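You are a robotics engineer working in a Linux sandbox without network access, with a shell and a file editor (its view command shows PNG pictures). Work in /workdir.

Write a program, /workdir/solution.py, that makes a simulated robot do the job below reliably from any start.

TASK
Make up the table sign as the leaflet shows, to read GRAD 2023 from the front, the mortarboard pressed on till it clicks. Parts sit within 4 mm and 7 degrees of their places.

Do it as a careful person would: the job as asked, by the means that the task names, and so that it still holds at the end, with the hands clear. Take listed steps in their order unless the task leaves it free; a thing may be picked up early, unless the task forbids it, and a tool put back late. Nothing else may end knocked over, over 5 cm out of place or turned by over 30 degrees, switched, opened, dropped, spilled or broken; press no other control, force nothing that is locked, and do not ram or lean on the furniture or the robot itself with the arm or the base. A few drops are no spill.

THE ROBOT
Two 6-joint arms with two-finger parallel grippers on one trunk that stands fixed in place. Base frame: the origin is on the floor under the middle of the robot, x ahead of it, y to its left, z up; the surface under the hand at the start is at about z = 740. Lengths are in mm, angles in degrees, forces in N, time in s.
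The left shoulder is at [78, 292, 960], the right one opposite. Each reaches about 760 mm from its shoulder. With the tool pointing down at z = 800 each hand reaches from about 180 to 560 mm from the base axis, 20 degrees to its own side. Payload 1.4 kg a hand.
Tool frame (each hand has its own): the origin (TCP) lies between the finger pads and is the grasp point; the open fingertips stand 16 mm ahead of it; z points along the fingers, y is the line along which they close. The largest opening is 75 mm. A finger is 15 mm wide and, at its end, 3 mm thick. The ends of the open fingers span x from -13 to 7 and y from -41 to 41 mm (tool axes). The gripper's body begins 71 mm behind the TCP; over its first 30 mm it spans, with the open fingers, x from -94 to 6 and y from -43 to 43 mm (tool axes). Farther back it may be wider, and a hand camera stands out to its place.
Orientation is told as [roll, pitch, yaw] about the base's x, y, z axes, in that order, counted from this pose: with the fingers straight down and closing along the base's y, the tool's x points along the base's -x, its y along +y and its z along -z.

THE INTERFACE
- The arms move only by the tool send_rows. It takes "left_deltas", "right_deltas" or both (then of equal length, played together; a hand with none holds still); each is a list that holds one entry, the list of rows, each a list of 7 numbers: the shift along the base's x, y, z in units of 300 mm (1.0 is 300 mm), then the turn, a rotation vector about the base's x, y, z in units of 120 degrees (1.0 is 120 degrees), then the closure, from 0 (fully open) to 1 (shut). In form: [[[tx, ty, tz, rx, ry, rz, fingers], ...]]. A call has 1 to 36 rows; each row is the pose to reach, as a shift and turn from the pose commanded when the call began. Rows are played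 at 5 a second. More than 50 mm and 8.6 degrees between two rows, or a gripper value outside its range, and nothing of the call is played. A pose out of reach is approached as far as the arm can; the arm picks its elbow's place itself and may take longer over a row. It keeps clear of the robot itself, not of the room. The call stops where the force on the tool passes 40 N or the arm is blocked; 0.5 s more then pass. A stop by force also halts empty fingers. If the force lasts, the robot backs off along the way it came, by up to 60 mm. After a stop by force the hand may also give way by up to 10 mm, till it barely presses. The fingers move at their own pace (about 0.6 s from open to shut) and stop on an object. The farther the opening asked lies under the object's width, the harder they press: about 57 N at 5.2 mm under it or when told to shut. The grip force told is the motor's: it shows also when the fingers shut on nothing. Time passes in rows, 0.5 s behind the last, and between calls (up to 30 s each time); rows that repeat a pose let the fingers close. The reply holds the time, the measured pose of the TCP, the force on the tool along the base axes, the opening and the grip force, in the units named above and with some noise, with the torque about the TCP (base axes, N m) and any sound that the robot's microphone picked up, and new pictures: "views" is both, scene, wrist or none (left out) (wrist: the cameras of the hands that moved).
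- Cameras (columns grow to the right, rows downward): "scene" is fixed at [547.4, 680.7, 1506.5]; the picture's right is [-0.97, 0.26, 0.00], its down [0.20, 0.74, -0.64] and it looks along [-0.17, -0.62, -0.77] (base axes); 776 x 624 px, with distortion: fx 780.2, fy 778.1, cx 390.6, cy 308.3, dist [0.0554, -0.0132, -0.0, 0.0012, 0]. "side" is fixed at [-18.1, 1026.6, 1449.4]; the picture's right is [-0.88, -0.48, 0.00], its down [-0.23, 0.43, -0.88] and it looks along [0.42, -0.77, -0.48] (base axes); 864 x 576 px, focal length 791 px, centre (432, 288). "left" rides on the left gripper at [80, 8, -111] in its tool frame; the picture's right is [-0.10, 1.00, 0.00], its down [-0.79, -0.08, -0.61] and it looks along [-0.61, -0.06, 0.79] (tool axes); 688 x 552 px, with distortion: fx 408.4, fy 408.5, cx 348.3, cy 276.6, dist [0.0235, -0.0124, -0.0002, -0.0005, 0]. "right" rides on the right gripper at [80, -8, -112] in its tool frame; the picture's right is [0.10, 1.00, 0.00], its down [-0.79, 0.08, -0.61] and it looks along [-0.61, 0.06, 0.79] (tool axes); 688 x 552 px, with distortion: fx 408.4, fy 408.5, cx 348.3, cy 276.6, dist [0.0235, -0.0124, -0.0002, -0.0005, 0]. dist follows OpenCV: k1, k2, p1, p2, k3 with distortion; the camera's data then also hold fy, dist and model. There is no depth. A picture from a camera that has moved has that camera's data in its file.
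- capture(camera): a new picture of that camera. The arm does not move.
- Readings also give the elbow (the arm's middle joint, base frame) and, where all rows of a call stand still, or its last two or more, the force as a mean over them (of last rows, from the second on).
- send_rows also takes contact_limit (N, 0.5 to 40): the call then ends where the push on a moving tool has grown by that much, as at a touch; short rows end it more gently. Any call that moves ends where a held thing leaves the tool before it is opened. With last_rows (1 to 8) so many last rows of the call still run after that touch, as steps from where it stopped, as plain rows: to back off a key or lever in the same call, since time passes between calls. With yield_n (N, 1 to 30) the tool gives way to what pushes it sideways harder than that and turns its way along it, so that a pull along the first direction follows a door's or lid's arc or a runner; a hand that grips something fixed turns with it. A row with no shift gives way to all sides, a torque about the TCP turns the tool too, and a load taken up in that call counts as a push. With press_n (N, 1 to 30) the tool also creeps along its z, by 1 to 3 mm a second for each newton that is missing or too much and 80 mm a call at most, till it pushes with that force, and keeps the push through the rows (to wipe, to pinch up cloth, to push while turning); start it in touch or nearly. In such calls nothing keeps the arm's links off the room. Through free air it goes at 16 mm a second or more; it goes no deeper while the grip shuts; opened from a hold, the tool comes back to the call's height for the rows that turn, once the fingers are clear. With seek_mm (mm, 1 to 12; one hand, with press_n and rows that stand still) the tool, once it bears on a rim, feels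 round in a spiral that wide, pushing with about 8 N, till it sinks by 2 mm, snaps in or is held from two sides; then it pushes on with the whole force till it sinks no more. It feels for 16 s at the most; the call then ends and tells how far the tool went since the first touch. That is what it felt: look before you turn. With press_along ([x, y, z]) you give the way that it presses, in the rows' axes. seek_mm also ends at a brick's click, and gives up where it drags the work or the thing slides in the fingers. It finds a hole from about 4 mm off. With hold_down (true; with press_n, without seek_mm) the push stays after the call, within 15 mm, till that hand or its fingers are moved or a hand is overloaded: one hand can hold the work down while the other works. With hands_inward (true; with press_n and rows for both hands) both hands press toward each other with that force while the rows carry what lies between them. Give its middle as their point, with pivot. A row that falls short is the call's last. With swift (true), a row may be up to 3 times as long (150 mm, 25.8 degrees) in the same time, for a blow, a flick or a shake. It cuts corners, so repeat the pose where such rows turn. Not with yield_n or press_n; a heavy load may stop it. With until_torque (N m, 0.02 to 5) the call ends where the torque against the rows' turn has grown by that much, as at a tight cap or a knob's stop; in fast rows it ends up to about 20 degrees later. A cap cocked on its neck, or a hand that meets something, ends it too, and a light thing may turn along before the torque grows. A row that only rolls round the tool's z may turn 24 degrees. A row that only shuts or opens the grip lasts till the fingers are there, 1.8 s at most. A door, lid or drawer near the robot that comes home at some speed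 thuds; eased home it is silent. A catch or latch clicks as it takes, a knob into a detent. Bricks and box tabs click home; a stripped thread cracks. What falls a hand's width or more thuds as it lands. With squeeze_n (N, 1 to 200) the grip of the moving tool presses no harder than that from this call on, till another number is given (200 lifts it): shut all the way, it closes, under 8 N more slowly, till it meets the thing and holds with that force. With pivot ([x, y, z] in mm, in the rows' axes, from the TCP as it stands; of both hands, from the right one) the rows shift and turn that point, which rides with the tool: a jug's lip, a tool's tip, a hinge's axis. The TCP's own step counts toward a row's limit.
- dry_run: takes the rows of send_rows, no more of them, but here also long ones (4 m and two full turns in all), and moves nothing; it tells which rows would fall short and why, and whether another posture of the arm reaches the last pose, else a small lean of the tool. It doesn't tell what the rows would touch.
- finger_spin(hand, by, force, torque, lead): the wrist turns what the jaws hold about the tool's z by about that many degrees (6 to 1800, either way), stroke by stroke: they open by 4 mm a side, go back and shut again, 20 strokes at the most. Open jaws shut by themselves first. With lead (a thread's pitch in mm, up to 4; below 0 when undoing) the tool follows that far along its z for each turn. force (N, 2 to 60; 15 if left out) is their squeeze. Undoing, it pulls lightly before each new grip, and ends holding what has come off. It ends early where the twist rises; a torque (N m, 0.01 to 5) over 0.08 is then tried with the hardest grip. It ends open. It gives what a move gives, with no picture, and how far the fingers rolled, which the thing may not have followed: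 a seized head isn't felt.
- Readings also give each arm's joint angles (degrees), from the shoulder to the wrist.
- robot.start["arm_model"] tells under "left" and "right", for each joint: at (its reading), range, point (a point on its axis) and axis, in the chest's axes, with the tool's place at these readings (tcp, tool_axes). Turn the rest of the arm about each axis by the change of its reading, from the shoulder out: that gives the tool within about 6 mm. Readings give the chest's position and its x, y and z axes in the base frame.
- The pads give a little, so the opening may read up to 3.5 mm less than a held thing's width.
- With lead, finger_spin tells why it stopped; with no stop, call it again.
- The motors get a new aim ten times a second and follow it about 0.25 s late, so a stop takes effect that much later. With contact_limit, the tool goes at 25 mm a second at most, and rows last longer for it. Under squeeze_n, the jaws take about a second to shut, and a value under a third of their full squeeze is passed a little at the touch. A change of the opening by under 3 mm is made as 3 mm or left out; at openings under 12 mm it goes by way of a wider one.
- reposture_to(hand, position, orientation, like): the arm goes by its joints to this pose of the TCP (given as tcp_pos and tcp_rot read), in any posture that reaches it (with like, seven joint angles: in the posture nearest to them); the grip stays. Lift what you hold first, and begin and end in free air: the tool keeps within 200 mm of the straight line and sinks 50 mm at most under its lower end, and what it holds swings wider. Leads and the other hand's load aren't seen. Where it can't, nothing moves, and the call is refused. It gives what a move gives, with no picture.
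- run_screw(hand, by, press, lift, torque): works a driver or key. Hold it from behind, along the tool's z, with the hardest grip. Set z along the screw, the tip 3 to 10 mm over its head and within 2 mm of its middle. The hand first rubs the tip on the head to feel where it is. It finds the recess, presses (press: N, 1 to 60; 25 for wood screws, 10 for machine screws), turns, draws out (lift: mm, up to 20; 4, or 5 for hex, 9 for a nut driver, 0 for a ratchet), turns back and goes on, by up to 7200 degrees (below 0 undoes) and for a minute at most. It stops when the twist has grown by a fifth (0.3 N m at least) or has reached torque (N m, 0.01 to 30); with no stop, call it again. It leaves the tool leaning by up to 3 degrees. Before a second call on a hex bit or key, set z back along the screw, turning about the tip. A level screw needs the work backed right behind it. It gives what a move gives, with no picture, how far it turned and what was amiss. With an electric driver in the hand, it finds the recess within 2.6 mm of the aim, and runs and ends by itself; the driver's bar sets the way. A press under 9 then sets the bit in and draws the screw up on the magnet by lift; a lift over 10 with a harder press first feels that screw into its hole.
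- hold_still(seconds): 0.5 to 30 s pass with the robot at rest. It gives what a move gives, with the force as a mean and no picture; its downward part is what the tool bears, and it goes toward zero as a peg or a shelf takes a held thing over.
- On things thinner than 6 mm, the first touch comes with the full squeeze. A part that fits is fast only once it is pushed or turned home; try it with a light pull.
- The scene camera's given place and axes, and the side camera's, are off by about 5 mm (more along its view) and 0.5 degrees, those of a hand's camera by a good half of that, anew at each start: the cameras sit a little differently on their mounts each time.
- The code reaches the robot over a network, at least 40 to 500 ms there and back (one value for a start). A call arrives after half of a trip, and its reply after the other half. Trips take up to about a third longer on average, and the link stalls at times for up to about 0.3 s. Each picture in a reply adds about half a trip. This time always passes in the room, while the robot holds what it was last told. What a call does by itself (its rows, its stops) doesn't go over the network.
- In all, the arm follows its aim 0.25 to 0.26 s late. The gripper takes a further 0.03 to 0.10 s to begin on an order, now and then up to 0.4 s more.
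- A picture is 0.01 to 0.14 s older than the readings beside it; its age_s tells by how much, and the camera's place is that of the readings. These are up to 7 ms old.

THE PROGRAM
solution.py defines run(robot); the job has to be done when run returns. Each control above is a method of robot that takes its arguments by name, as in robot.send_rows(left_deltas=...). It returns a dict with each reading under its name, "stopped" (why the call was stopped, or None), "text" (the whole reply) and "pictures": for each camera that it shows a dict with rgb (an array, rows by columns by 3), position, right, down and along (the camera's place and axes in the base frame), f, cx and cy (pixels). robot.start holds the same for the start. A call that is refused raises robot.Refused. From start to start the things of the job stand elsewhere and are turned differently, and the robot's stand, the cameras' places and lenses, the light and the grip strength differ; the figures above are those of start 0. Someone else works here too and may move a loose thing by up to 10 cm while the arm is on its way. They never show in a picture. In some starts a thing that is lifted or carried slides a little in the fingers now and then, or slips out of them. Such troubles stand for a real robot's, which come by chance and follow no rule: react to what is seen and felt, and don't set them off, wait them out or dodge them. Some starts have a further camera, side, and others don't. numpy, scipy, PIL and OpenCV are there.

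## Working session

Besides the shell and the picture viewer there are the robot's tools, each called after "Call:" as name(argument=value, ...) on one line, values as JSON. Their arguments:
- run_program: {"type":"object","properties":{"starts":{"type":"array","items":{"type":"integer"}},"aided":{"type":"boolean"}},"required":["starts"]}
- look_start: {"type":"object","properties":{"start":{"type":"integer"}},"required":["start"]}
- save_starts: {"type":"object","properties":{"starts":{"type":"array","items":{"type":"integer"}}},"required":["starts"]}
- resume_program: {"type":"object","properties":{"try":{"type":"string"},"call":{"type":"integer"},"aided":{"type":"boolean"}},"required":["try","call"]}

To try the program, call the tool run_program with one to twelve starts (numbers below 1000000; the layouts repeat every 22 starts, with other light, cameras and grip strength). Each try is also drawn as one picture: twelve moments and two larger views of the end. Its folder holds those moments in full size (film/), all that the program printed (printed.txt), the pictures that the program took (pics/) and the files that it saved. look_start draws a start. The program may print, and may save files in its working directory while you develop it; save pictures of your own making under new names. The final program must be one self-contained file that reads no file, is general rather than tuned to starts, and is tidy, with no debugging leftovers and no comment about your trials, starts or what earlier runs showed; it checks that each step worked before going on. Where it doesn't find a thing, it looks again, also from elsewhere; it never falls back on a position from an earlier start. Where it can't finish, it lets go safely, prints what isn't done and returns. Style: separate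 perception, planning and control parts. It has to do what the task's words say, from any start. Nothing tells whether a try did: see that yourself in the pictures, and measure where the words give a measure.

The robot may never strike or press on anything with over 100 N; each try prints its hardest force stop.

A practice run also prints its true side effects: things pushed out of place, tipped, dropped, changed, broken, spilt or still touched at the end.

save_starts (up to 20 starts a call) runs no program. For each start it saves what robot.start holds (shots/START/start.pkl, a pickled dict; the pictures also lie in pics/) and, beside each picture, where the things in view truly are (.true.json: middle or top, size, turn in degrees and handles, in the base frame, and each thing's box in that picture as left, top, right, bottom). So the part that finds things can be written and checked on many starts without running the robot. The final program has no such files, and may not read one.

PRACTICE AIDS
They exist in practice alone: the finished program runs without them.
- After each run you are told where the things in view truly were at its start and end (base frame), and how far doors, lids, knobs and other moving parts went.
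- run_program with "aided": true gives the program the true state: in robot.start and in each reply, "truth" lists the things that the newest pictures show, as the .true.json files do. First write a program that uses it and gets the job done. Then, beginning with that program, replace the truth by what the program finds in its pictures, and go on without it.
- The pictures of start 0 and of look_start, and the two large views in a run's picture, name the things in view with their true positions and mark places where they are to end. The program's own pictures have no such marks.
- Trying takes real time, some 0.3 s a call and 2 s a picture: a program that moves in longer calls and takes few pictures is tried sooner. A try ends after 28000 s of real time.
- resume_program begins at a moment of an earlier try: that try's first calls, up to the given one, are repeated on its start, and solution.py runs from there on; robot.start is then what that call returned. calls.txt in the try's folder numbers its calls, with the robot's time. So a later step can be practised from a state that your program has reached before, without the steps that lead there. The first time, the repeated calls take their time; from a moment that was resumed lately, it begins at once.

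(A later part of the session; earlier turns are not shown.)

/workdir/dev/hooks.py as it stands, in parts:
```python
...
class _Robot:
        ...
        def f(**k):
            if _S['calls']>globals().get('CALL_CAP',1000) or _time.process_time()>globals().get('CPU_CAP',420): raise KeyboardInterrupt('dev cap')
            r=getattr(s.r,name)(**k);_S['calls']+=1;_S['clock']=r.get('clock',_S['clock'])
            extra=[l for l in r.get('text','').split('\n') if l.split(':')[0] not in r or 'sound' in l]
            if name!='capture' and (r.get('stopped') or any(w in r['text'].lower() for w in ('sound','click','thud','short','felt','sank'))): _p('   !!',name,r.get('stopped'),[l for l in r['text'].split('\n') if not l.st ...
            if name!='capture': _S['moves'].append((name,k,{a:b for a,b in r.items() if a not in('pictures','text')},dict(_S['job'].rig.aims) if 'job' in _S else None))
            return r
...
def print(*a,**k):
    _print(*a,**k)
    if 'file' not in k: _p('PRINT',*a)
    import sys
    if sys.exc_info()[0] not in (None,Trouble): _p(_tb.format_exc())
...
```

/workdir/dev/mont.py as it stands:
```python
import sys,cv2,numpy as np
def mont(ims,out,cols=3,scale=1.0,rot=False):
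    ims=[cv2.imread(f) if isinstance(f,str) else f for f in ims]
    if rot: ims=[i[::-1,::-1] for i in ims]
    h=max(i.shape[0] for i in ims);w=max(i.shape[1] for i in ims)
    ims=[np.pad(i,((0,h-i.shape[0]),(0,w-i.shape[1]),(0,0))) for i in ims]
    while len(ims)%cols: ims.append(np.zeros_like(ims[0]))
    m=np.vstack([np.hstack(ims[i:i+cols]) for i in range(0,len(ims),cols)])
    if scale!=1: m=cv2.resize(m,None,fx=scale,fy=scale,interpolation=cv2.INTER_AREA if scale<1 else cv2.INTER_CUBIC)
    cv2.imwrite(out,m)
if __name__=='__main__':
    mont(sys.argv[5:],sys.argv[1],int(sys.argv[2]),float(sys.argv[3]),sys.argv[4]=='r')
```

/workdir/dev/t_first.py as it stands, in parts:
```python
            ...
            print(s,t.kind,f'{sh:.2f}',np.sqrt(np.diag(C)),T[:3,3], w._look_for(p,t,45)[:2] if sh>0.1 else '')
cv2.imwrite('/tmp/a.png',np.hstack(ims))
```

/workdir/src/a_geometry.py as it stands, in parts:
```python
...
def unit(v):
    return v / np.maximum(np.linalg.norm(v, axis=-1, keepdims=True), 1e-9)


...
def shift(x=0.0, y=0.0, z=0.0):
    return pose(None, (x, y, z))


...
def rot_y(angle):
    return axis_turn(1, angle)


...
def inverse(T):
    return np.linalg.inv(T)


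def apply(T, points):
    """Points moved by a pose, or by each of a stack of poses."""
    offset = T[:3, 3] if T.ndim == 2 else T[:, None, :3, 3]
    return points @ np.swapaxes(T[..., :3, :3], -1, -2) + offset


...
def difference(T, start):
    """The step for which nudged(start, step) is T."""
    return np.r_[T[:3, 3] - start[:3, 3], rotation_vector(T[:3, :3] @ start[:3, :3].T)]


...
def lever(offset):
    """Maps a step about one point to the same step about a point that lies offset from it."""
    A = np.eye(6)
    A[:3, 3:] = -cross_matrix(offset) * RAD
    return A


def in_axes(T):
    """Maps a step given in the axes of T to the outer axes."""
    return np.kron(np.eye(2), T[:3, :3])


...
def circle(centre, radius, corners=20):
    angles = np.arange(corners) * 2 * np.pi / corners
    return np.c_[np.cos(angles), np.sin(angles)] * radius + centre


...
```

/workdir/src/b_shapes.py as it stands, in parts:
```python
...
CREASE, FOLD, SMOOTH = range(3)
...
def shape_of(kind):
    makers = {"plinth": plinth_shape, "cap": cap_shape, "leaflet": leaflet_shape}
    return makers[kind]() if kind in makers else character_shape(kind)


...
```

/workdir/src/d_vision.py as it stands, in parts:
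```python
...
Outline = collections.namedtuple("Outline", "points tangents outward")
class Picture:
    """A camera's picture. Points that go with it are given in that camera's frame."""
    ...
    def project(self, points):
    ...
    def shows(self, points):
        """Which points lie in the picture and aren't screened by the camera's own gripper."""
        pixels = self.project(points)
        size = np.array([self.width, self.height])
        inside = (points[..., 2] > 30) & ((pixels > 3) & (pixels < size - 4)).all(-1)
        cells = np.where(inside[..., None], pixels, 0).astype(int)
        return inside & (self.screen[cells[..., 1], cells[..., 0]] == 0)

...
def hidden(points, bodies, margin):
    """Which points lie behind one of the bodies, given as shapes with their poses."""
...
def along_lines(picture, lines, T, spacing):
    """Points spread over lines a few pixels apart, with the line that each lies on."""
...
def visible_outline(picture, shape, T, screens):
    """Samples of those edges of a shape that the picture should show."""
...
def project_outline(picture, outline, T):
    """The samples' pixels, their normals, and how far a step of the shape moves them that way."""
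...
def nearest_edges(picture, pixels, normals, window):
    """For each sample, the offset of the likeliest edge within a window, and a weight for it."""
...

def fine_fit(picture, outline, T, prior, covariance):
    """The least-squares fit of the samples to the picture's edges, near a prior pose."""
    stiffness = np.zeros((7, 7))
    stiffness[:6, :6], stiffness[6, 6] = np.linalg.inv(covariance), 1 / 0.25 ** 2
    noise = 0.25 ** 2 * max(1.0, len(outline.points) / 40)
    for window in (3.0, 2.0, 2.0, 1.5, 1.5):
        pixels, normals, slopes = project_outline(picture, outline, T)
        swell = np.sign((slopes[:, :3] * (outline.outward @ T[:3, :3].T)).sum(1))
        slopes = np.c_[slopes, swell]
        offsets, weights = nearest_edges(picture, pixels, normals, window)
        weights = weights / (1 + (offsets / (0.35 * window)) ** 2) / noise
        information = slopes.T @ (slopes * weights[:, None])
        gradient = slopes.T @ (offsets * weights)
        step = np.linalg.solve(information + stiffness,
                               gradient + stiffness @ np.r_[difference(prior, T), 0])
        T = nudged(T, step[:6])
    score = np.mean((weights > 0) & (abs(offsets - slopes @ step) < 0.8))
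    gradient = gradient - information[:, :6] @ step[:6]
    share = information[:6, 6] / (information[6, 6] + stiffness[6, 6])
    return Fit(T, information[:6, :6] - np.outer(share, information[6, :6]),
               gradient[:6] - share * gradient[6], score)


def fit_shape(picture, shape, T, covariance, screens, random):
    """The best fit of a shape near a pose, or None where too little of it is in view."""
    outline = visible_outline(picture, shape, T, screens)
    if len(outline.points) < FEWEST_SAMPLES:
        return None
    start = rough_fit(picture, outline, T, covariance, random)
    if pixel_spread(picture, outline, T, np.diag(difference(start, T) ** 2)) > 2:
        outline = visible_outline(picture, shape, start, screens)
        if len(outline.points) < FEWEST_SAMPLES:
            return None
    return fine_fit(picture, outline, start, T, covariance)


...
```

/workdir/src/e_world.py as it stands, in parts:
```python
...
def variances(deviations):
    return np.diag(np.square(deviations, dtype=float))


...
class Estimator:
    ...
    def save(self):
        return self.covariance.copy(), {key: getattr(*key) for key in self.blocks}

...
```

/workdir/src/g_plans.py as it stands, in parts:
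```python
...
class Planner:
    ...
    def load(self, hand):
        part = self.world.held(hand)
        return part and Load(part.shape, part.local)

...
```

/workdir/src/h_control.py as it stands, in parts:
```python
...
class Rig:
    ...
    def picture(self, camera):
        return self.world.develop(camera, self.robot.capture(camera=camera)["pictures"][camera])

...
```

```bash
cd /workdir; cat > dev/t_own2.py <<'E'
exec(open('/workdir/dev/lib.py').read())
data=pickle.load(open('/tmp/own.pkl','rb'))
if len(sys.argv)>1: exec(open(sys.argv[1]).read())
rng=np.random.default_rng(0);res=[]
for n,d in enumerate(data):
    pic=Picture.__new__(Picture);pic.__dict__.update(d['pic']);shape=shape_of(d['kind'])
    screens=[(shape_of(k),T) for k,T in d['others']];T0=d['T'];cam=d['cam'];ax=in_axes(inverse(cam))
    if abs(unit(apply(T0,shape.centre))@T0[:3,1])>0.3: continue
    base=fit_shape(pic,shape,T0,d['cov']+ax@variances((.3,.3,.3,.2,.5,.2))@ax.T,screens,rng)
    if base is None: continue
    slide=shift(rng.normal(0,1.5),0,rng.normal(0,1.5))@rot_y(rng.normal(0,4))
    local=slide@d['local'];T=inverse(cam)@local
    narrow=fit_shape(pic,shape,T,d['cov']+ax@variances((.3,.3,.3,.2,.5,.2))@ax.T,screens,rng)
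    A=ax@lever(local[:3,3])
    wide=[fit_shape(pic,shape,T,d['cov']+A@variances((2.5,.3,2.5,.3,5,.3))@A.T,screens,rng) for _ in range(3)]
    wide=[f for f in wide if f]
    if not wide or narrow is None: continue
    def err(f): return (inverse(T0)@f.pose)[0,3]
    b=max(wide,key=lambda f:f.score)
    res.append((n,base.score,err(base),(inverse(T0)@T)[0,3],narrow.score,err(narrow),wide[0].score,err(wide[0]),b.score,err(b)))
r=np.array(res);np.save('/tmp/own_res.npy',r)
print(len(r),'base score',np.percentile(r[:,1],[2,10,50,90]),'base err',np.percentile(abs(r[:,2]),[50,90,98]))
big=abs(r[:,3])>2.5;print('slid: narrow score',np.percentile(r[big,4],[10,50,90,98]),'narrow wrong&>0.55',np.mean((abs(r[big,5])>2)&(r[big,4]>0.55)))
for i,name in((6,'wide1'),(8,'wide3')):
    bad=abs(r[:,i+1])>2;print(name,'err',np.percentile(abs(r[:,i+1]),[50,75,90,98]),'bad',bad.mean(),'bad score-base',np.percentile((r[:,i]-r[:,1])[bad],[10,50,90,100]),'good score-narrow',np.percentile((r[:,i]-r[:,4])[big&~bad],[2,10,50]))
print([(int(x[0]),data[int(x[0])]['kind'],round(x[1],2),round(x[8],2),round(x[9],1)) for x in r.tolist() if abs(x[9])>2])
E
time python3 dev/t_own2.py
```

```text
289 base score [0.57 0.66 0.8  0.9 ] base err [0.13 0.34 1.03]
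slid: narrow score [0.47 0.61 0.78 0.89] narrow wrong&>0.55 0.5483870967741935
wide1 err [0.22 0.49 1.69 4.99] bad 0.08304498269896193 bad score-base [-0.02  0.04  0.13  0.21] good score-narrow [-0.05  0.03  0.16]
wide3 err [0.24 0.47 1.75 4.83] bad 0.07958477508650519 bad score-base [0.01 0.05 0.14 0.23] good score-narrow [-0.03  0.04  0.17]
[(3, 'R', 0.6, 0.73, -4.9), (12, 'A', 0.69, 0.82, -5.0), (13, 'A', 0.81, 0.86, -8.0), (66, '3', 0.62, 0.65, 2.3), (70, 'A', 0.79, 0.9, -3.6), (71, 'A', 0.86, 0.94, -6.5), (103, 'A', 0.67, 0.79, -5.8), (104, 'A', 0.81, 0.86, -9.6), (109, '2', 0.82, 0.84, 2.3), (128, 'A', 0.66, 0.81, -2.2), (142, 'A', 0.6, 0.61, -2.6), (155, 'D', 0.7, 0.92, -3.8), (156, 'D', 0.89, 0.94, -3.4), (198, 'D', 0.84, 0.93, 4.8), (205, '3', 0.79, 0.79, 3.0), (206, '3', 0.81, 0.86, 3.3), (225, 'R', 0.91, 0.82, -2.0), (229, 'D', 0.78, 0.93, -2.4), (230, 'D', 0.84, 0.9, -2.8), (239, 'A', 0.56, 0.6, 2.3), (240, 'A', 0.47, 0.61, 2.8), (243, 'R', 0.76, 0.79, 3.0), (271, 'D', 0.92, 0.93, 2.1)]
real	0m38.574s
user	0m36.441s
sys	0m1.812s
```

```bash
cd /workdir; cat > /tmp/t3.py <<'E'
exec(open('/workdir/dev/lib.py').read())
data=pickle.load(open('/tmp/own.pkl','rb'));rng=np.random.default_rng(0)
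def show(pic,shape,T,screens,txt,c):
    s=2.0;im=cv2.resize((255*(pic.rgb[...,::-1]/255.)**0.7).astype(np.uint8),None,fx=s,fy=s,interpolation=cv2.INTER_CUBIC)
    o=visible_outline(pic,shape,T,screens);px,n,_=project_outline(pic,o,T);off,w=nearest_edges(pic,px,n,1.5)
    for p,ok in zip(px,(w>0)&(abs(off)<0.8)): cv2.circle(im,tuple(np.round(((p+0.5)*s-0.5)*16).astype(int)),12,(0,255,0) if ok else (0,0,255),-1,cv2.LINE_AA,4)
    im=np.pad(im,((400,400),(400,400),(0,0)));x,y=(c*s+400).astype(int);im=im[y-290:y+290,x-130:x+130][::-1,::-1].copy();cv2.putText(im,txt,(2,14),0,0.45,(255,0,255),1);return im
rows=[[],[]]
for n in map(int,sys.argv[1:]):
    d=data[n];pic=Picture.__new__(Picture);pic.__dict__.update(d['pic']);shape=shape_of(d['kind'])
    screens=[(shape_of(k),T) for k,T in d['others']];T0=d['T'];ax=in_axes(inverse(d['cam']));A=ax@lever(d['local'][:3,3])
    b=max((fit_shape(pic,shape,T0,d['cov']+A@variances((2.5,.3,2.5,.3,5,.3))@A.T,screens,rng) for _ in range(5)),key=lambda f:f.score)
    c=pic.project(apply(T0,shape.centre+8*Z))
    rows[0].append(show(pic,shape,T0,screens,f"{n} {d['run'][-3:]} {d['call']}",c));rows[1].append(show(pic,shape,b.pose,screens,f"{b.score:.2f} {difference(inverse(T0)@b.pose,np.eye(4))[[0,2,4]]}",c))
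cv2.imwrite('/tmp/a.png',np.vstack([np.hstack(r) for r in rows]))
E
python3 /tmp/t3.py 3 12 13 71 103 155 198
```

```text
(no output)
```

View /tmp/a.png

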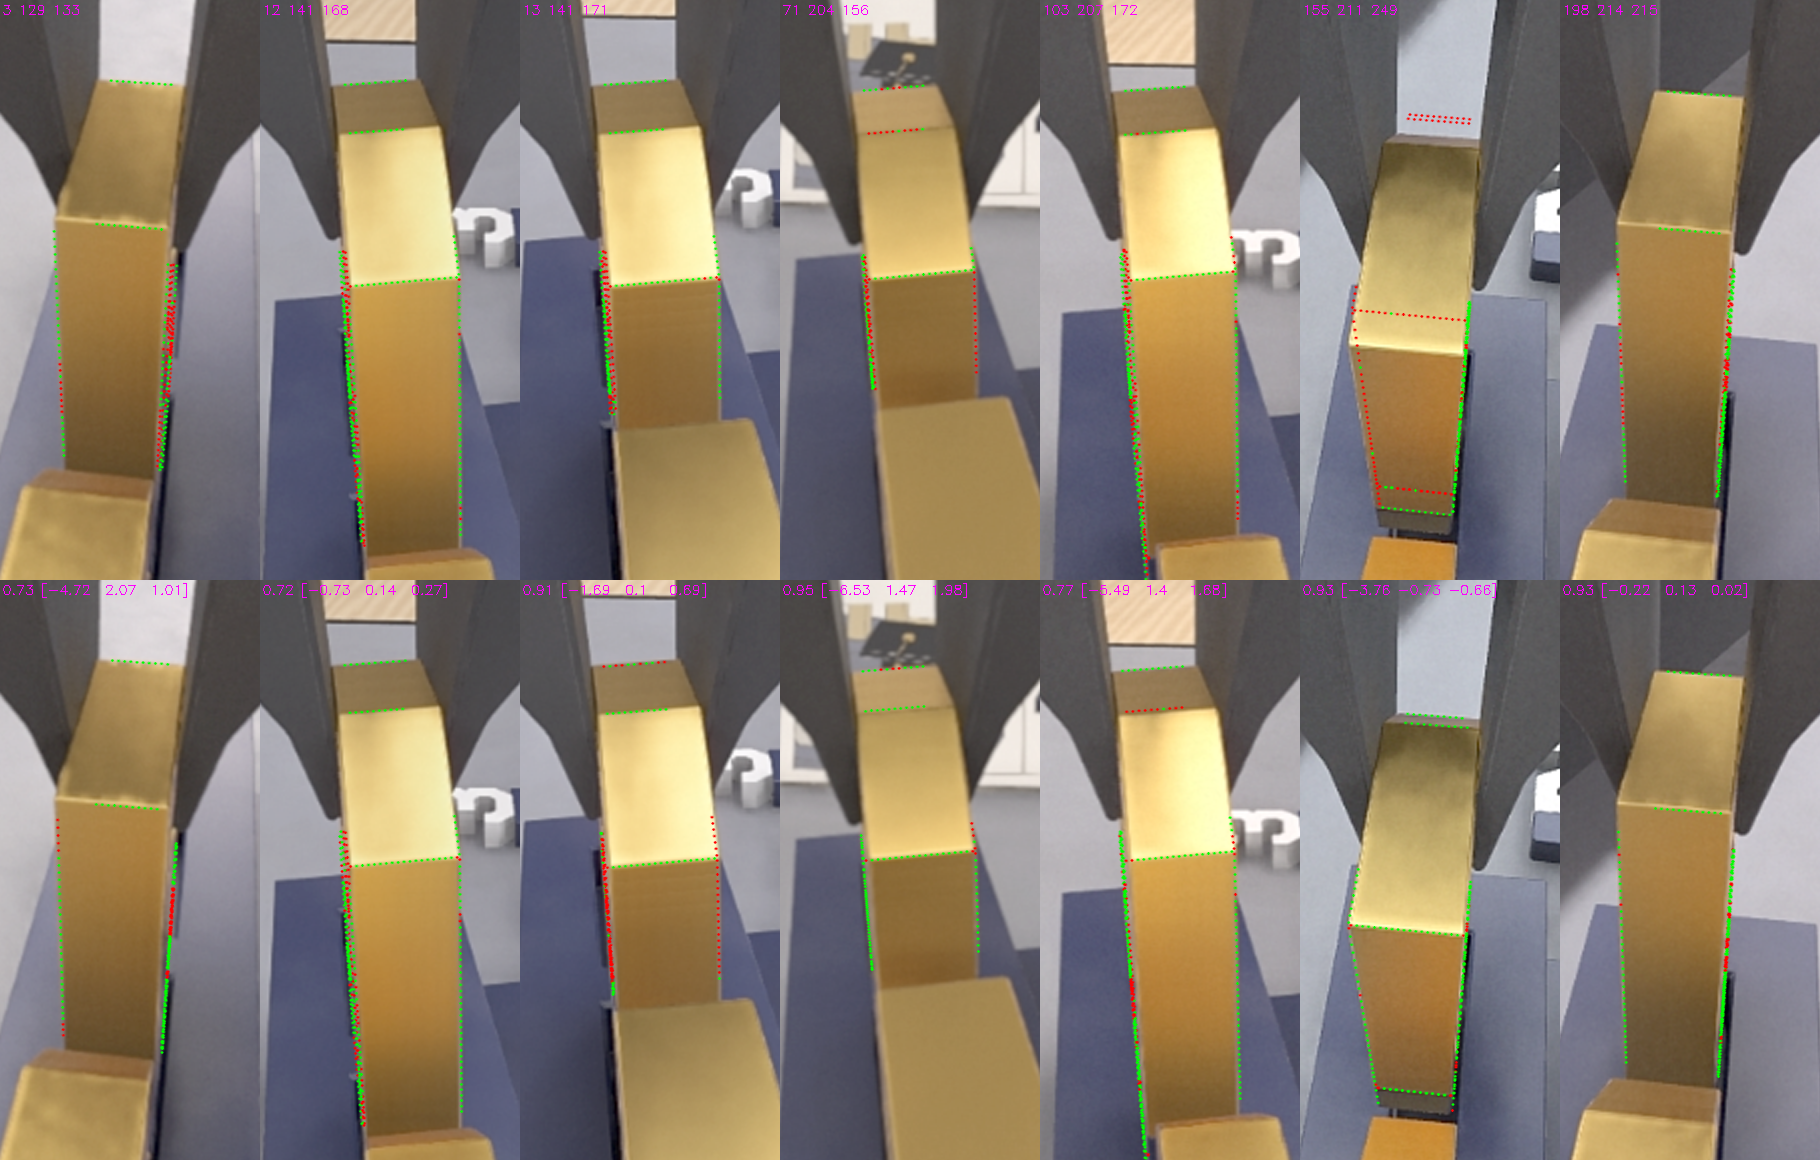

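```bash
cd /workdir; cat > /tmp/v1.py <<'E'
GR=float(sys.argv[2]);DL=float(sys.argv[3])
def visible_outline(picture, shape, T, screens):
    points, tangents, index = along_lines(picture, shape.edges[:, :6].reshape(-1, 2, 3), T, 3.0)
    edges = shape.edges[index]
    first, second, kind, rounding = edges[:, 6:9], edges[:, 9:12], edges[:, 12], edges[:, 13:]
    view = unit(inverse(T)[:3, 3] - points)
    facing = np.stack([(first * view).sum(1), (second * view).sum(1)]) > 0
    inner, rim = facing.all(0), facing.any(0) & ~facing.all(0)
    keep = np.select([kind == FOLD, kind == SMOOTH], [inner, rim], inner | rim)
    keep &= picture.shows(apply(T, points))
    seen = apply(T, points[keep])
    keep[keep] = ~(hidden(seen, [(shape, T)], -0.3) | hidden(seen, screens, 1.5))
    bisector, outward = unit(first + second), unit(np.cross(tangents, view))
    outward *= np.sign((outward * bisector).sum(1, keepdims=True)) * rim[:, None]
    crowded = keep & (abs(view[:, 1]) < GR) & (abs(tangents[:, 1]) < 0.5)
    beyond = (points + DL * outward - 100 * view)[crowded]
    keep[crowded] = rim[crowded] & ~hidden(apply(T, beyond), [(shape, T)], 0.0)
    axis = (first + second) / np.maximum(1 + (first * second).sum(1, keepdims=True), 0.3)
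    points = points + rounding * (np.where(rim[:, None], outward, bisector) - axis)
    return Outline(points[keep], tangents[keep], outward[keep])
E
(python3 dev/t_own2.py /tmp/v1.py 0.15 0.2 > /tmp/o1 &  python3 dev/t_own2.py /tmp/v1.py 0.15 0.4 >/tmp/o2; wait); cat /tmp/o1 /tmp/o2
```

```text
289 base score [0.61 0.69 0.81 0.9 ] base err [0.11 0.32 1.12]
slid: narrow score [0.43 0.58 0.79 0.9 ] narrow wrong&>0.55 0.42613636363636365
wide1 err [0.21 0.41 1.36 3.29] bad 0.06228373702422145 bad score-base [-0.14  0.01  0.08  0.22] good score-narrow [-0.04  0.03  0.22]
wide3 err [0.2  0.43 1.57 3.39] bad 0.07612456747404844 bad score-base [-0.11  0.03  0.1   0.22] good score-narrow [-0.    0.06  0.23]
[(2, 'R', 0.83, 0.88, -2.4), (21, '2', 0.74, 0.78, 2.1), (33, '2', 0.76, 0.71, 2.8), (70, 'A', 0.9, 0.91, -3.4), (71, 'A', 0.81, 0.88, -4.5), (109, '2', 0.82, 0.85, 2.4), (110, '2', 0.83, 0.78, 2.4), (134, '0', 0.85, 0.67, 2.3), (142, 'A', 0.77, 0.84, -3.8), (144, 'D', 0.93, 0.96, 2.2), (155, 'D', 0.7, 0.92, -3.7), (156, 'D', 0.96, 0.96, -3.4), (198, 'D', 0.86, 0.96, 5.2), (205, '3', 0.79, 0.76, 2.9), (206, '3', 0.82, 0.85, 3.1), (225, 'R', 0.92, 0.8, -2.0), (229, 'D', 0.77, 0.93, -2.3), (230, 'D', 0.83, 0.9, -3.2), (239, 'A', 0.68, 0.68, 2.1), (240, 'A', 0.65, 0.69, 2.7), (257, 'R', 0.82, 0.69, -5.6), (272, 'D', 1.0, 1.0, 2.1)]
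289 base score [0.61 0.69 0.81 0.9 ] base err [0.11 0.33 0.95]
slid: narrow score [0.45 0.58 0.8  0.89] narrow wrong&>0.55 0.46408839779005523
wide1 err [0.2  0.39 1.61 2.96] bad 0.06920415224913495 bad score-base [-0.1   0.    0.16  0.21] good score-narrow [-0.01  0.05  0.2 ]
wide3 err [0.21 0.4  1.45 3.15] bad 0.06228373702422145 bad score-base [-0.08  0.01  0.18  0.22] good score-narrow [0.01 0.05 0.21]
[(2, 'R', 0.82, 0.83, -6.3), (33, '2', 0.77, 0.71, 2.8), (56, '2', 0.81, 0.72, 2.3), (70, 'A', 0.9, 0.9, -3.4), (71, 'A', 0.75, 0.92, -5.4), (109, '2', 0.83, 0.85, 2.4), (110, '2', 0.83, 0.77, 2.4), (134, '0', 0.86, 0.6, 2.9), (142, 'A', 0.8, 0.82, -3.8), (155, 'D', 0.7, 0.92, -3.7), (156, 'D', 0.95, 0.96, -3.4), (205, '3', 0.76, 0.76, 2.9), (206, '3', 0.83, 0.84, 3.1), (229, 'D', 0.74, 0.93, -2.2), (230, 'D', 0.81, 0.89, -2.3), (240, 'A', 0.64, 0.67, 2.6), (271, 'D', 0.89, 0.92, 2.6), (272, 'D', 1.0, 1.0, 2.1)]
```

```bash
cd /workdir; cat > /tmp/v2.py <<'E'
exec(open('/tmp/v1.py').read())
import inspect
src=open('/workdir/src/d_vision.py').read();a=src.index('def fine_fit');b=src.index('def fit_shape')
exec(src[a:b].replace("score = np.mean((weights > 0) & (abs(offsets - slopes @ step) < 0.8))","""ok = (weights > 0) & (abs(offsets - slopes @ step) < 0.8)
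    score = np.linalg.eigvals(np.linalg.solve(normals.T @ normals + np.eye(2), normals[ok].T @ normals[ok])).real.min()"""))
E
python3 dev/t_own2.py /tmp/v2.py 0.15 0.3; python3 - <<'E'
import numpy as np
r=np.load('/tmp/own_res.npy');np.set_printoptions(precision=2,suppress=True)
wrong=abs(r[:,5])>2;print('narrow wrong',np.percentile(r[wrong,4],[10,25,50,75,90]),'narrow right',np.percentile(r[~wrong,4],[10,25,50,75,90]))
for th in (0.5,0.55,0.6,0.65,0.7):
  for mg in (0.1,0.15):
    usew=(r[:,4]<0.72)&(r[:,8]>r[:,4]+mg);s=np.where(usew,r[:,8],r[:,4]);e=np.where(usew,r[:,9],r[:,5])
    print(th,mg,'miss',np.mean(s<th).round(2),'wrong',np.mean((s>=th)&(abs(e)>2.5)).round(2),'base miss',np.mean(r[:,1]<th).round(2))
E
```

```text
289 base score [0.53 0.62 0.75 0.86] base err [0.11 0.32 1.12]
slid: narrow score [0.26 0.44 0.69 0.87] narrow wrong&>0.55 0.15168539325842698
wide1 err [0.2  0.38 1.44 3.35] bad 0.07958477508650519 bad score-base [-0.13  0.    0.16  0.37] good score-narrow [-0.05  0.06  0.31]
wide3 err [0.2  0.42 1.53 3.52] bad 0.08304498269896193 bad score-base [-0.06  0.03  0.21  0.37] good score-narrow [-0.01  0.08  0.32]
[(2, 'R', 0.79, 0.81, -5.7), (6, '2', 0.61, 0.75, 2.0), (21, '2', 0.62, 0.75, 2.1), (33, '2', 0.74, 0.68, 2.8), (70, 'A', 0.78, 0.88, -3.5), (71, 'A', 0.6, 0.83, -5.1), (109, '2', 0.72, 0.81, 2.4), (110, '2', 0.79, 0.65, 2.4), (134, '0', 0.8, 0.42, 2.4), (142, 'A', 0.67, 0.75, -3.8), (144, 'D', 0.75, 0.92, 2.1), (155, 'D', 0.53, 0.9, -3.7), (156, 'D', 0.92, 0.93, -3.4), (184, 'A', 0.92, 0.87, -2.0), (198, 'D', 0.83, 0.93, 3.8), (205, '3', 0.71, 0.68, 2.9), (206, '3', 0.78, 0.81, 3.1), (225, 'R', 0.77, 0.76, -2.1), (229, 'D', 0.68, 0.91, -2.3), (230, 'D', 0.8, 0.86, -3.6), (240, 'A', 0.61, 0.63, 2.6), (243, 'R', 0.76, 0.75, -2.7), (271, 'D', 0.87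, 0.9, 2.6), (272, 'D', 0.96, 0.96, 2.1)]
narrow wrong [0.25 0.32 0.42 0.5  0.65] narrow right [0.54 0.62 0.7  0.77 0.85]
0.5 0.1 miss 0.01 wrong 0.05 base miss 0.01
0.5 0.15 miss 0.01 wrong 0.07 base miss 0.01
0.55 0.1 miss 0.02 wrong 0.05 base miss 0.04
0.55 0.15 miss 0.04 wrong 0.06 base miss 0.04
0.6 0.1 miss 0.05 wrong 0.05 base miss 0.08
0.6 0.15 miss 0.08 wrong 0.06 base miss 0.08
0.65 0.1 miss 0.13 wrong 0.04 base miss 0.18
0.65 0.15 miss 0.16 wrong 0.05 base miss 0.18
0.7 0.1 miss 0.33 wrong 0.04 base miss 0.31
0.7 0.15 miss 0.37 wrong 0.04 base miss 0.31
```

```bash
cd /workdir && ls && wc -l src/*.py && cat src/i_job.py
```

```text
dev
pics
runs
shots
solution.py
src
start0
   179 src/a_geometry.py
   239 src/b_shapes.py
   202 src/c_robot.py
   295 src/d_vision.py
   606 src/e_world.py
   223 src/f_space.py
   440 src/g_plans.py
   222 src/h_control.py
   395 src/i_job.py
  2801 total


# ======================================================================================
# The job
# ======================================================================================

MOST_SETBACKS, MOST_DOUBTS = 14, 3
SURVEY_SPOTS = ((520, 0), (500, 280), (330, 0), (650, 120), (330, 300), (640, 400))
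# Where, beside its seat, a part is tried in turn till it goes in.
PROBES = ((0, 0), (0, 0), (0, 1.3), (0, -1.3), (1.5, 0), (-1.5, 0))
PRESS_FORCES = (10, 15, 20, 25, 30, 35)


class Job:
    def __init__(self, robot):
        self.start = robot.start
        self.world = World(robot.start)
        self.planner = Planner(self.world)
        self.rig = Rig(robot, self.world, self.planner)
        self.plinth, self.arms = self.world.plinth, self.world.arms
        self.grasp = None
        self.setbacks = 0
        self.finished = False

    def run(self):
        pictures = [self.world.develop(name, self.start["pictures"][name]) for name in CAMERAS]
        self.world.find_leaflet(pictures)
        for picture in pictures:
            self.attempt(self.world.observe, picture)
        for hand in HANDS:
            self.attempt(self.seek_leaflet, hand, pictures)
        fewest, troubles, doubts = len(SEATS), 0, 0
        while not self.finished and self.setbacks < MOST_SETBACKS:
            if not self.attempt(self.advance):
                troubles, doubts = troubles + 1, doubts + 1
            self.setbacks += 1
            if len(self.steps_left()) < fewest:
                fewest, troubles, doubts, self.setbacks = len(self.steps_left()), 0, 0, 0
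            self.planner.unrest = np.clip(2.0 * (troubles - 1), 0, 8)
            if doubts >= MOST_DOUBTS and not self.held() and self.attempt(self.start_afresh):
                doubts = 0
        if self.finished:
            print("The sign is made up.")
        else:
            self.give_up()

    @staticmethod
    def attempt(action, *arguments):
        """Tells whether an action went through; whatever goes wrong, the job goes on from there."""
        try:
            action(*arguments)
        except Exception as trouble:
            print(f"{type(trouble).__name__}: {trouble}")
            return False
        return True

    def start_afresh(self):
        """Trouble that keeps coming may lie in what has been learnt, so that is learnt anew."""
        for hand in HANDS:
            self.rig.park(hand)
        self.world.start_afresh()

    def give_up(self):
        for hand in HANDS:
            part = self.world.held(hand)
            if part is not None and not self.attempt(self.lay_down, part, KINDS.index(part.kind)):
                self.attempt(self.let_go, part)
            self.attempt(self.rig.park, hand)
        print("Not in place:", ", ".join(KINDS[step] for step in self.steps_left()) or "unchecked")

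    def held(self):
        return self.world.held("left") or self.world.held("right")

    def steps_left(self):
        return [step for step, kind in enumerate(KINDS)
                if self.world.occupant(step) is None or (kind == "cap" and not self.rig.clicked)]

    def parts_left(self):
        """The parts that aren't seated yet, by step. Of two alike, each goes to the far seat."""
        steps = self.steps_left()
        seated = [self.world.occupant(step) for step in range(len(SEATS)) if step not in steps]
        loose = [part for part in self.world.parts if part not in seated]
        loose.sort(key=lambda part: -part.middle[1] if part.known else 0)
        parts = {}
        for step in sorted(steps, key=lambda step: (self.plinth.pose @ SEATS[step][1])[1, 3]):
            parts[step] = next(part for part in loose
                               if part.kind == KINDS[step] and part not in parts.values())
        return dict(sorted(parts.items()))

    def advance(self):
        """Does the next thing that is needed."""
        held = self.held()
        if held is None or not self.plinth.known:
            self.survey()
        parts = self.parts_left()
        if held is not None:
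            steps = [step for step in parts if KINDS[step] == held.kind]
            if steps[0] == min(parts) and self.setbacks % 4 != 3:
                self.deliver(held, steps[0])
            else:
                self.lay_down(held, steps[0])
        elif not parts:
            self.finished = True
        elif not self.planner.seats_in_reach(parts, self.plinth.pose):
            self.move_plinth(parts)
        else:
            self.fetch(parts[min(parts)], min(parts))

    def fetch(self, part, step):
        if not part.known:
            raise Trouble(f"can't find the {part.kind}")
        pick = self.planner.delivery(part, step)
        if pick is None:
            self.relocate(part, step)
        else:
            self.pick(part, pick)
            self.deliver(part, step)

    # ----- Looking

    def seek_leaflet(self, hand, pictures):
        """Adds a look at the back of the table to the pictures, if they don't show the leaflet."""
        if not self.world.leaflet.known and self.watch(hand, (700, 0, TABLE_Z + 110), 400, X):
            pictures.append(self.rig.picture(hand))
            self.world.find_leaflet(pictures)
            self.rig.park(hand)

    def survey(self):
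        """Looks over the table from the parked hands, and from elsewhere for what is missing."""
        for hand in HANDS:
            self.rig.park(hand)
        self.rig.look(CAMERAS)
        for (x, y), hand in itertools.product(SURVEY_SPOTS, HANDS):
            if not all(thing.known for thing in self.world.things):
                self.glance(hand, (x, y * side_of(hand), TABLE_Z))
        for hand in HANDS:
            if not self.plinth.known:
                raise Trouble("can't find the plinth")
            if hand not in self.plinth.witnesses:
                self.glance(hand, self.plinth.middle)

    def glance(self, hand, target):
        if not self.world.held(hand) and self.watch(hand, target, 330, thing=self.plinth):
            self.rig.look([hand, "scene"])
            self.rig.park(hand)

    def watch(self, hand, target, distance, facing=None, thing=None):
        """Brings a free hand's camera to bear on a point; gives the cameras that do."""
        viewpoints = self.planner.viewpoints(hand, np.array(target), distance, facing, thing)
        for q in itertools.islice(viewpoints, 3):
            if self.planner.route(hand, q, FULL_OPENING) is not None:
                self.rig.travel(hand, q, FULL_OPENING)
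                return [hand]
        return []

    def watch_face(self, hand, part):
        return self.watch(hand, part.middle, 190, part.pose[:3, 1], part)

    def check(self, cameras, *things):
        """Looks at things that have to be in view for the work to go on."""
        seen = self.rig.look(cameras, things)
        for thing in things:
            if thing not in seen or not thing.known:
                raise Trouble(f"the {thing.kind} isn't where it should be")
            self.check_hold(thing)

    def check_hold(self, thing):
        if thing.in_hand and not is_near(inverse(thing.local), self.grasp.local, 7, 8):
            raise Trouble(f"the {thing.kind} has slid in the fingers")

    # ----- Taking hold and letting go

    def come_down(self, thing, reach):
        """Brings a hand down on a thing, looking on the way."""
        rig, hand, grasp = self.rig, reach.hand, reach.grasp
        planned = thing.pose
        rig.travel(hand, self.arms[hand].angles(shift(z=HOVER) @ planned @ grasp.local),
                   grasp.opening)
        rig.look(["scene"])
        picture = rig.picture(hand)
        score = self.world.observe(picture, [thing]).get(thing, 0)
        if thing.known and score < SURE_FIT and thing.parent is None and thing is not self.plinth:
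            score = self.world.confirm(picture, thing)
        if not score:
            self.world.lose(thing)
        if not self.planner.still_free(thing, planned, reach):
            raise Trouble(f"the {thing.kind} isn't where it was")
        rig.glide(hand, shift(z=20) @ thing.pose @ grasp.local)
        seen = rig.look([hand], [thing])
        if thing not in seen or not self.planner.still_free(thing, planned, reach):
            self.lift(hand)
            raise Trouble(f"the {thing.kind} isn't where it was")
        rig.settle(hand, shift(z=20) @ thing.pose @ grasp.local, 2.5)
        rig.settle(hand, thing.pose @ grasp.local, 1.5)

    def close_on(self, thing, reach):
        self.come_down(thing, reach)
        self.grasp = reach.grasp
        if not self.rig.grip(reach.hand, reach.grasp.width):
            self.release(reach.hand)
            raise Trouble(f"the {reach.hand} hand missed the {thing.kind}")

    def lift(self, hand):
        self.rig.glide(hand, shift(z=HOVER) @ self.arms[hand].pose)

    def release(self, hand):
        self.rig.set_opening(hand, self.grasp.opening)
        self.lift(hand)

    def pick(self, part, reach):
        self.close_on(part, reach)
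        self.world.attach(part, reach.hand, reach.grasp.local)
        self.lift(reach.hand)
        self.rig.look([reach.hand], [part])

    def held_grasp(self, part):
        return self.grasp._replace(local=inverse(part.local))

    def lay_down(self, part, step, slide=None):
        rig, hand = self.rig, part.parent.hand
        rig.park(other(hand))
        place = self.planner.resting_place(part, step, hand, self.held_grasp(part), slide)
        if place is None:
            raise Trouble(f"found no place for the {part.kind}")
        rig.travel(hand, self.arms[hand].angles(shift(z=HOVER) @ place.tool))
        # A hand that is held up on the way down has met the table sooner than it thought.
        arrived = self.attempt(rig.settle, hand, place.tool, 2.0)
        self.world.put(part, None, place.pose, (4, 4, 0.15, 0.1, 0.1, 4))
        if not arrived:
            rig.ease_off(hand)
        self.release(hand)
        if part not in rig.look([hand], [part]):
            self.world.lose(part)

    def let_go(self, part):
        """Lowers a part straight down till it is just over what lies below, and opens the hand."""
        hand = part.parent.hand
        drop = self.planner.room_below(hand)
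        self.rig.glide(hand, shift(z=-drop) @ self.arms[hand].pose)
        self.world.lose(part)
        self.release(hand)

    # ----- Making room

    def move_plinth(self, parts):
        slide = self.planner.slide(parts)
        if slide is None:
            raise Trouble("found no way to bring the plinth within reach")
        for step in slide.in_the_way:
            self.relocate(parts[step], step, slide)
        for hand in HANDS:
            self.rig.park(hand)
        rig, plinth, hand = self.rig, self.plinth, slide.reach.hand
        self.close_on(plinth, slide.reach)
        hold = inverse(plinth.pose) @ self.arms[hand].pose
        rig.drag(hand, slide.goal @ hold)
        self.world.put(plinth, None, laid_flat(plinth.shape, self.arms[hand].pose @ inverse(hold)),
                       (6, 6, 0.15, 0.1, 0.1, 4))
        rig.glide(hand, plinth.pose @ hold)
        self.release(hand)
        rig.look([hand], [plinth])

    def relocate(self, part, step, slide=None):
        for hand in HANDS:
            self.rig.park(hand)
        if not part.known:
            raise Trouble(f"can't find the {part.kind}")
        pick = self.planner.relocation(part, step, slide)
        if pick is None:
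            self.pull(part)
            raise Trouble(f"the {part.kind} had to be drawn into the open")
        self.pick(part, pick)
        self.lay_down(part, step, slide)

    def pull(self, part):
        pull = self.planner.pull(part)
        if pull is None:
            raise Trouble(f"found no way to move the {part.kind}")
        self.come_down(part, pull.reach)
        self.world.lose(part)
        part.handled = True
        self.rig.stroke(pull.reach.hand, pull.way)
        self.lift(pull.reach.hand)
        self.rig.set_opening(pull.reach.hand, FULL_OPENING)
        self.rig.look([pull.reach.hand])

    # ----- From the hand to the seat

    def deliver(self, part, step):
        hand = part.parent.hand
        grasp = self.grasp = self.held_grasp(part)
        if not self.planner.can_seat(step, hand, grasp):
            handover = self.planner.handover(part, hand, grasp,
                                             self.planner.seatings(step, self.plinth.pose))
            if handover is None:
                return self.lay_down(part, step)
            self.hand_over(part, handover)
        self.seat(part, step)

    def hand_over(self, part, handover):
        rig, giver = self.rig, part.parent.hand
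        taker, grasp = other(giver), handover.grasp
        rig.park(taker)
        rig.travel(giver, handover.q)
        rig.look([giver], [part])
        self.check_hold(part)
        self.stand_off(taker, part, grasp)
        if part in rig.look([taker], [part]):
            rig.look([giver], [part])
            self.check_hold(part)
        else:
            self.check(self.watch_face(taker, part) or [giver], part)
            self.stand_off(taker, part, grasp)
        rig.settle(taker, part.pose @ grasp.local @ shift(z=-28), 2.5)
        rig.look([taker], [part])
        self.check_hold(part)
        rig.settle(taker, part.pose @ grasp.local, 1.5)
        if not rig.grip(taker, grasp.width):
            self.draw_back(taker, grasp.opening)
            raise Trouble(f"the {taker} hand missed the {part.kind}")
        self.world.attach(part, taker, grasp.local)
        opening, self.grasp = self.grasp.opening, grasp
        self.draw_back(giver, opening)
        rig.look([giver, taker], [part])

    def stand_off(self, hand, part, grasp):
        q = self.arms[hand].angles(part.pose @ grasp.local @ shift(z=-STAND_OFF))
        self.rig.travel(hand, q, grasp.opening)

    def draw_back(self, hand, opening):
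        self.rig.set_opening(hand, opening)
        self.rig.glide(hand, self.arms[hand].pose @ shift(z=-STAND_OFF))

    def over_seat(self, part, step, *offset):
        """The pose of the tool that holds a part so far from its seat."""
        return self.plinth.pose @ shift(*offset) @ SEATS[step][1] @ inverse(part.local)

    def height_over_seat(self, part, step):
        return (inverse(self.plinth.pose @ SEATS[step][1]) @ part.pose)[2, 3]

    def seat(self, part, step):
        """Sets a part in its seat, while the other hand's camera watches."""
        rig, hand, plinth = self.rig, part.parent.hand, self.plinth
        rig.park(other(hand))
        rig.travel(hand, self.arms[hand].angles(self.over_seat(part, step, 0, 0, HOVER - 10)))
        rig.look([hand], [plinth, part])
        if not plinth.known:
            raise Trouble("the plinth isn't where it was")
        cameras = (self.watch_face(other(hand), part) or ["scene"]) + [hand]
        if not any(self.insert(part, step, probe, cameras) for probe in PROBES):
            self.lift(hand)
            raise Trouble(f"the {part.kind} didn't go into its seat")
        if part.kind == "cap":
            rig.glide(hand, self.over_seat(part, step, 0, 0, 0), GENTLE)
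            rig.press(hand, part.local[:3, 3], PRESS_FORCES)
        else:
            rig.glide(hand, self.over_seat(part, step, 0, 0, -1), GENTLE)
        self.world.put(part, plinth, SEATS[step][1], IN_SEAT)
        self.release(hand)
        if part not in rig.look(cameras, [plinth, part]):
            self.inspect(part)

    def inspect(self, part):
        """Looks at a seated part from elsewhere, and gives it up for lost if it isn't seen."""
        for hand in HANDS:
            self.rig.park(other(hand))
            if not part.known:
                return
            if part in self.rig.look(self.watch_face(hand, part), [self.plinth, part]):
                return
        self.world.lose(part)

    def insert(self, part, step, probe, cameras):
        """Lowers a part a little way into its seat, and tells whether it went in."""
        rig, hand, foot = self.rig, part.parent.hand, part.local[:3, 3]
        mouth = PIN_TOP - POST_TOP if part.kind == "cap" else FOOT
        self.check(cameras, self.plinth, part)
        if not is_near(self.over_seat(part, step, 0, 0, mouth), self.arms[hand].pose, 60, 25):
            raise Trouble("the plinth isn't where it was")
        rig.settle(hand, self.over_seat(part, step, 0, 0, mouth + 6), 2.0, foot, slack=1.5)
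        rig.look([hand], [self.plinth, part])
        if not self.plinth.known:
            raise Trouble("the plinth isn't where it was")
        rig.settle(hand, self.over_seat(part, step, *probe, mouth + 3.5), 0.9, foot, slack=3)
        rig.glide(hand, self.over_seat(part, step, *probe, mouth - 9), GENTLE)
        if self.height_over_seat(part, step) > mouth - 5:
            rig.wiggle(hand, foot)
        if self.height_over_seat(part, step) < mouth - 5:
            return True
        rig.glide(hand, self.over_seat(part, step, 0, 0, mouth + 8))
        return False


def run(robot):
    Job(robot).run()
```

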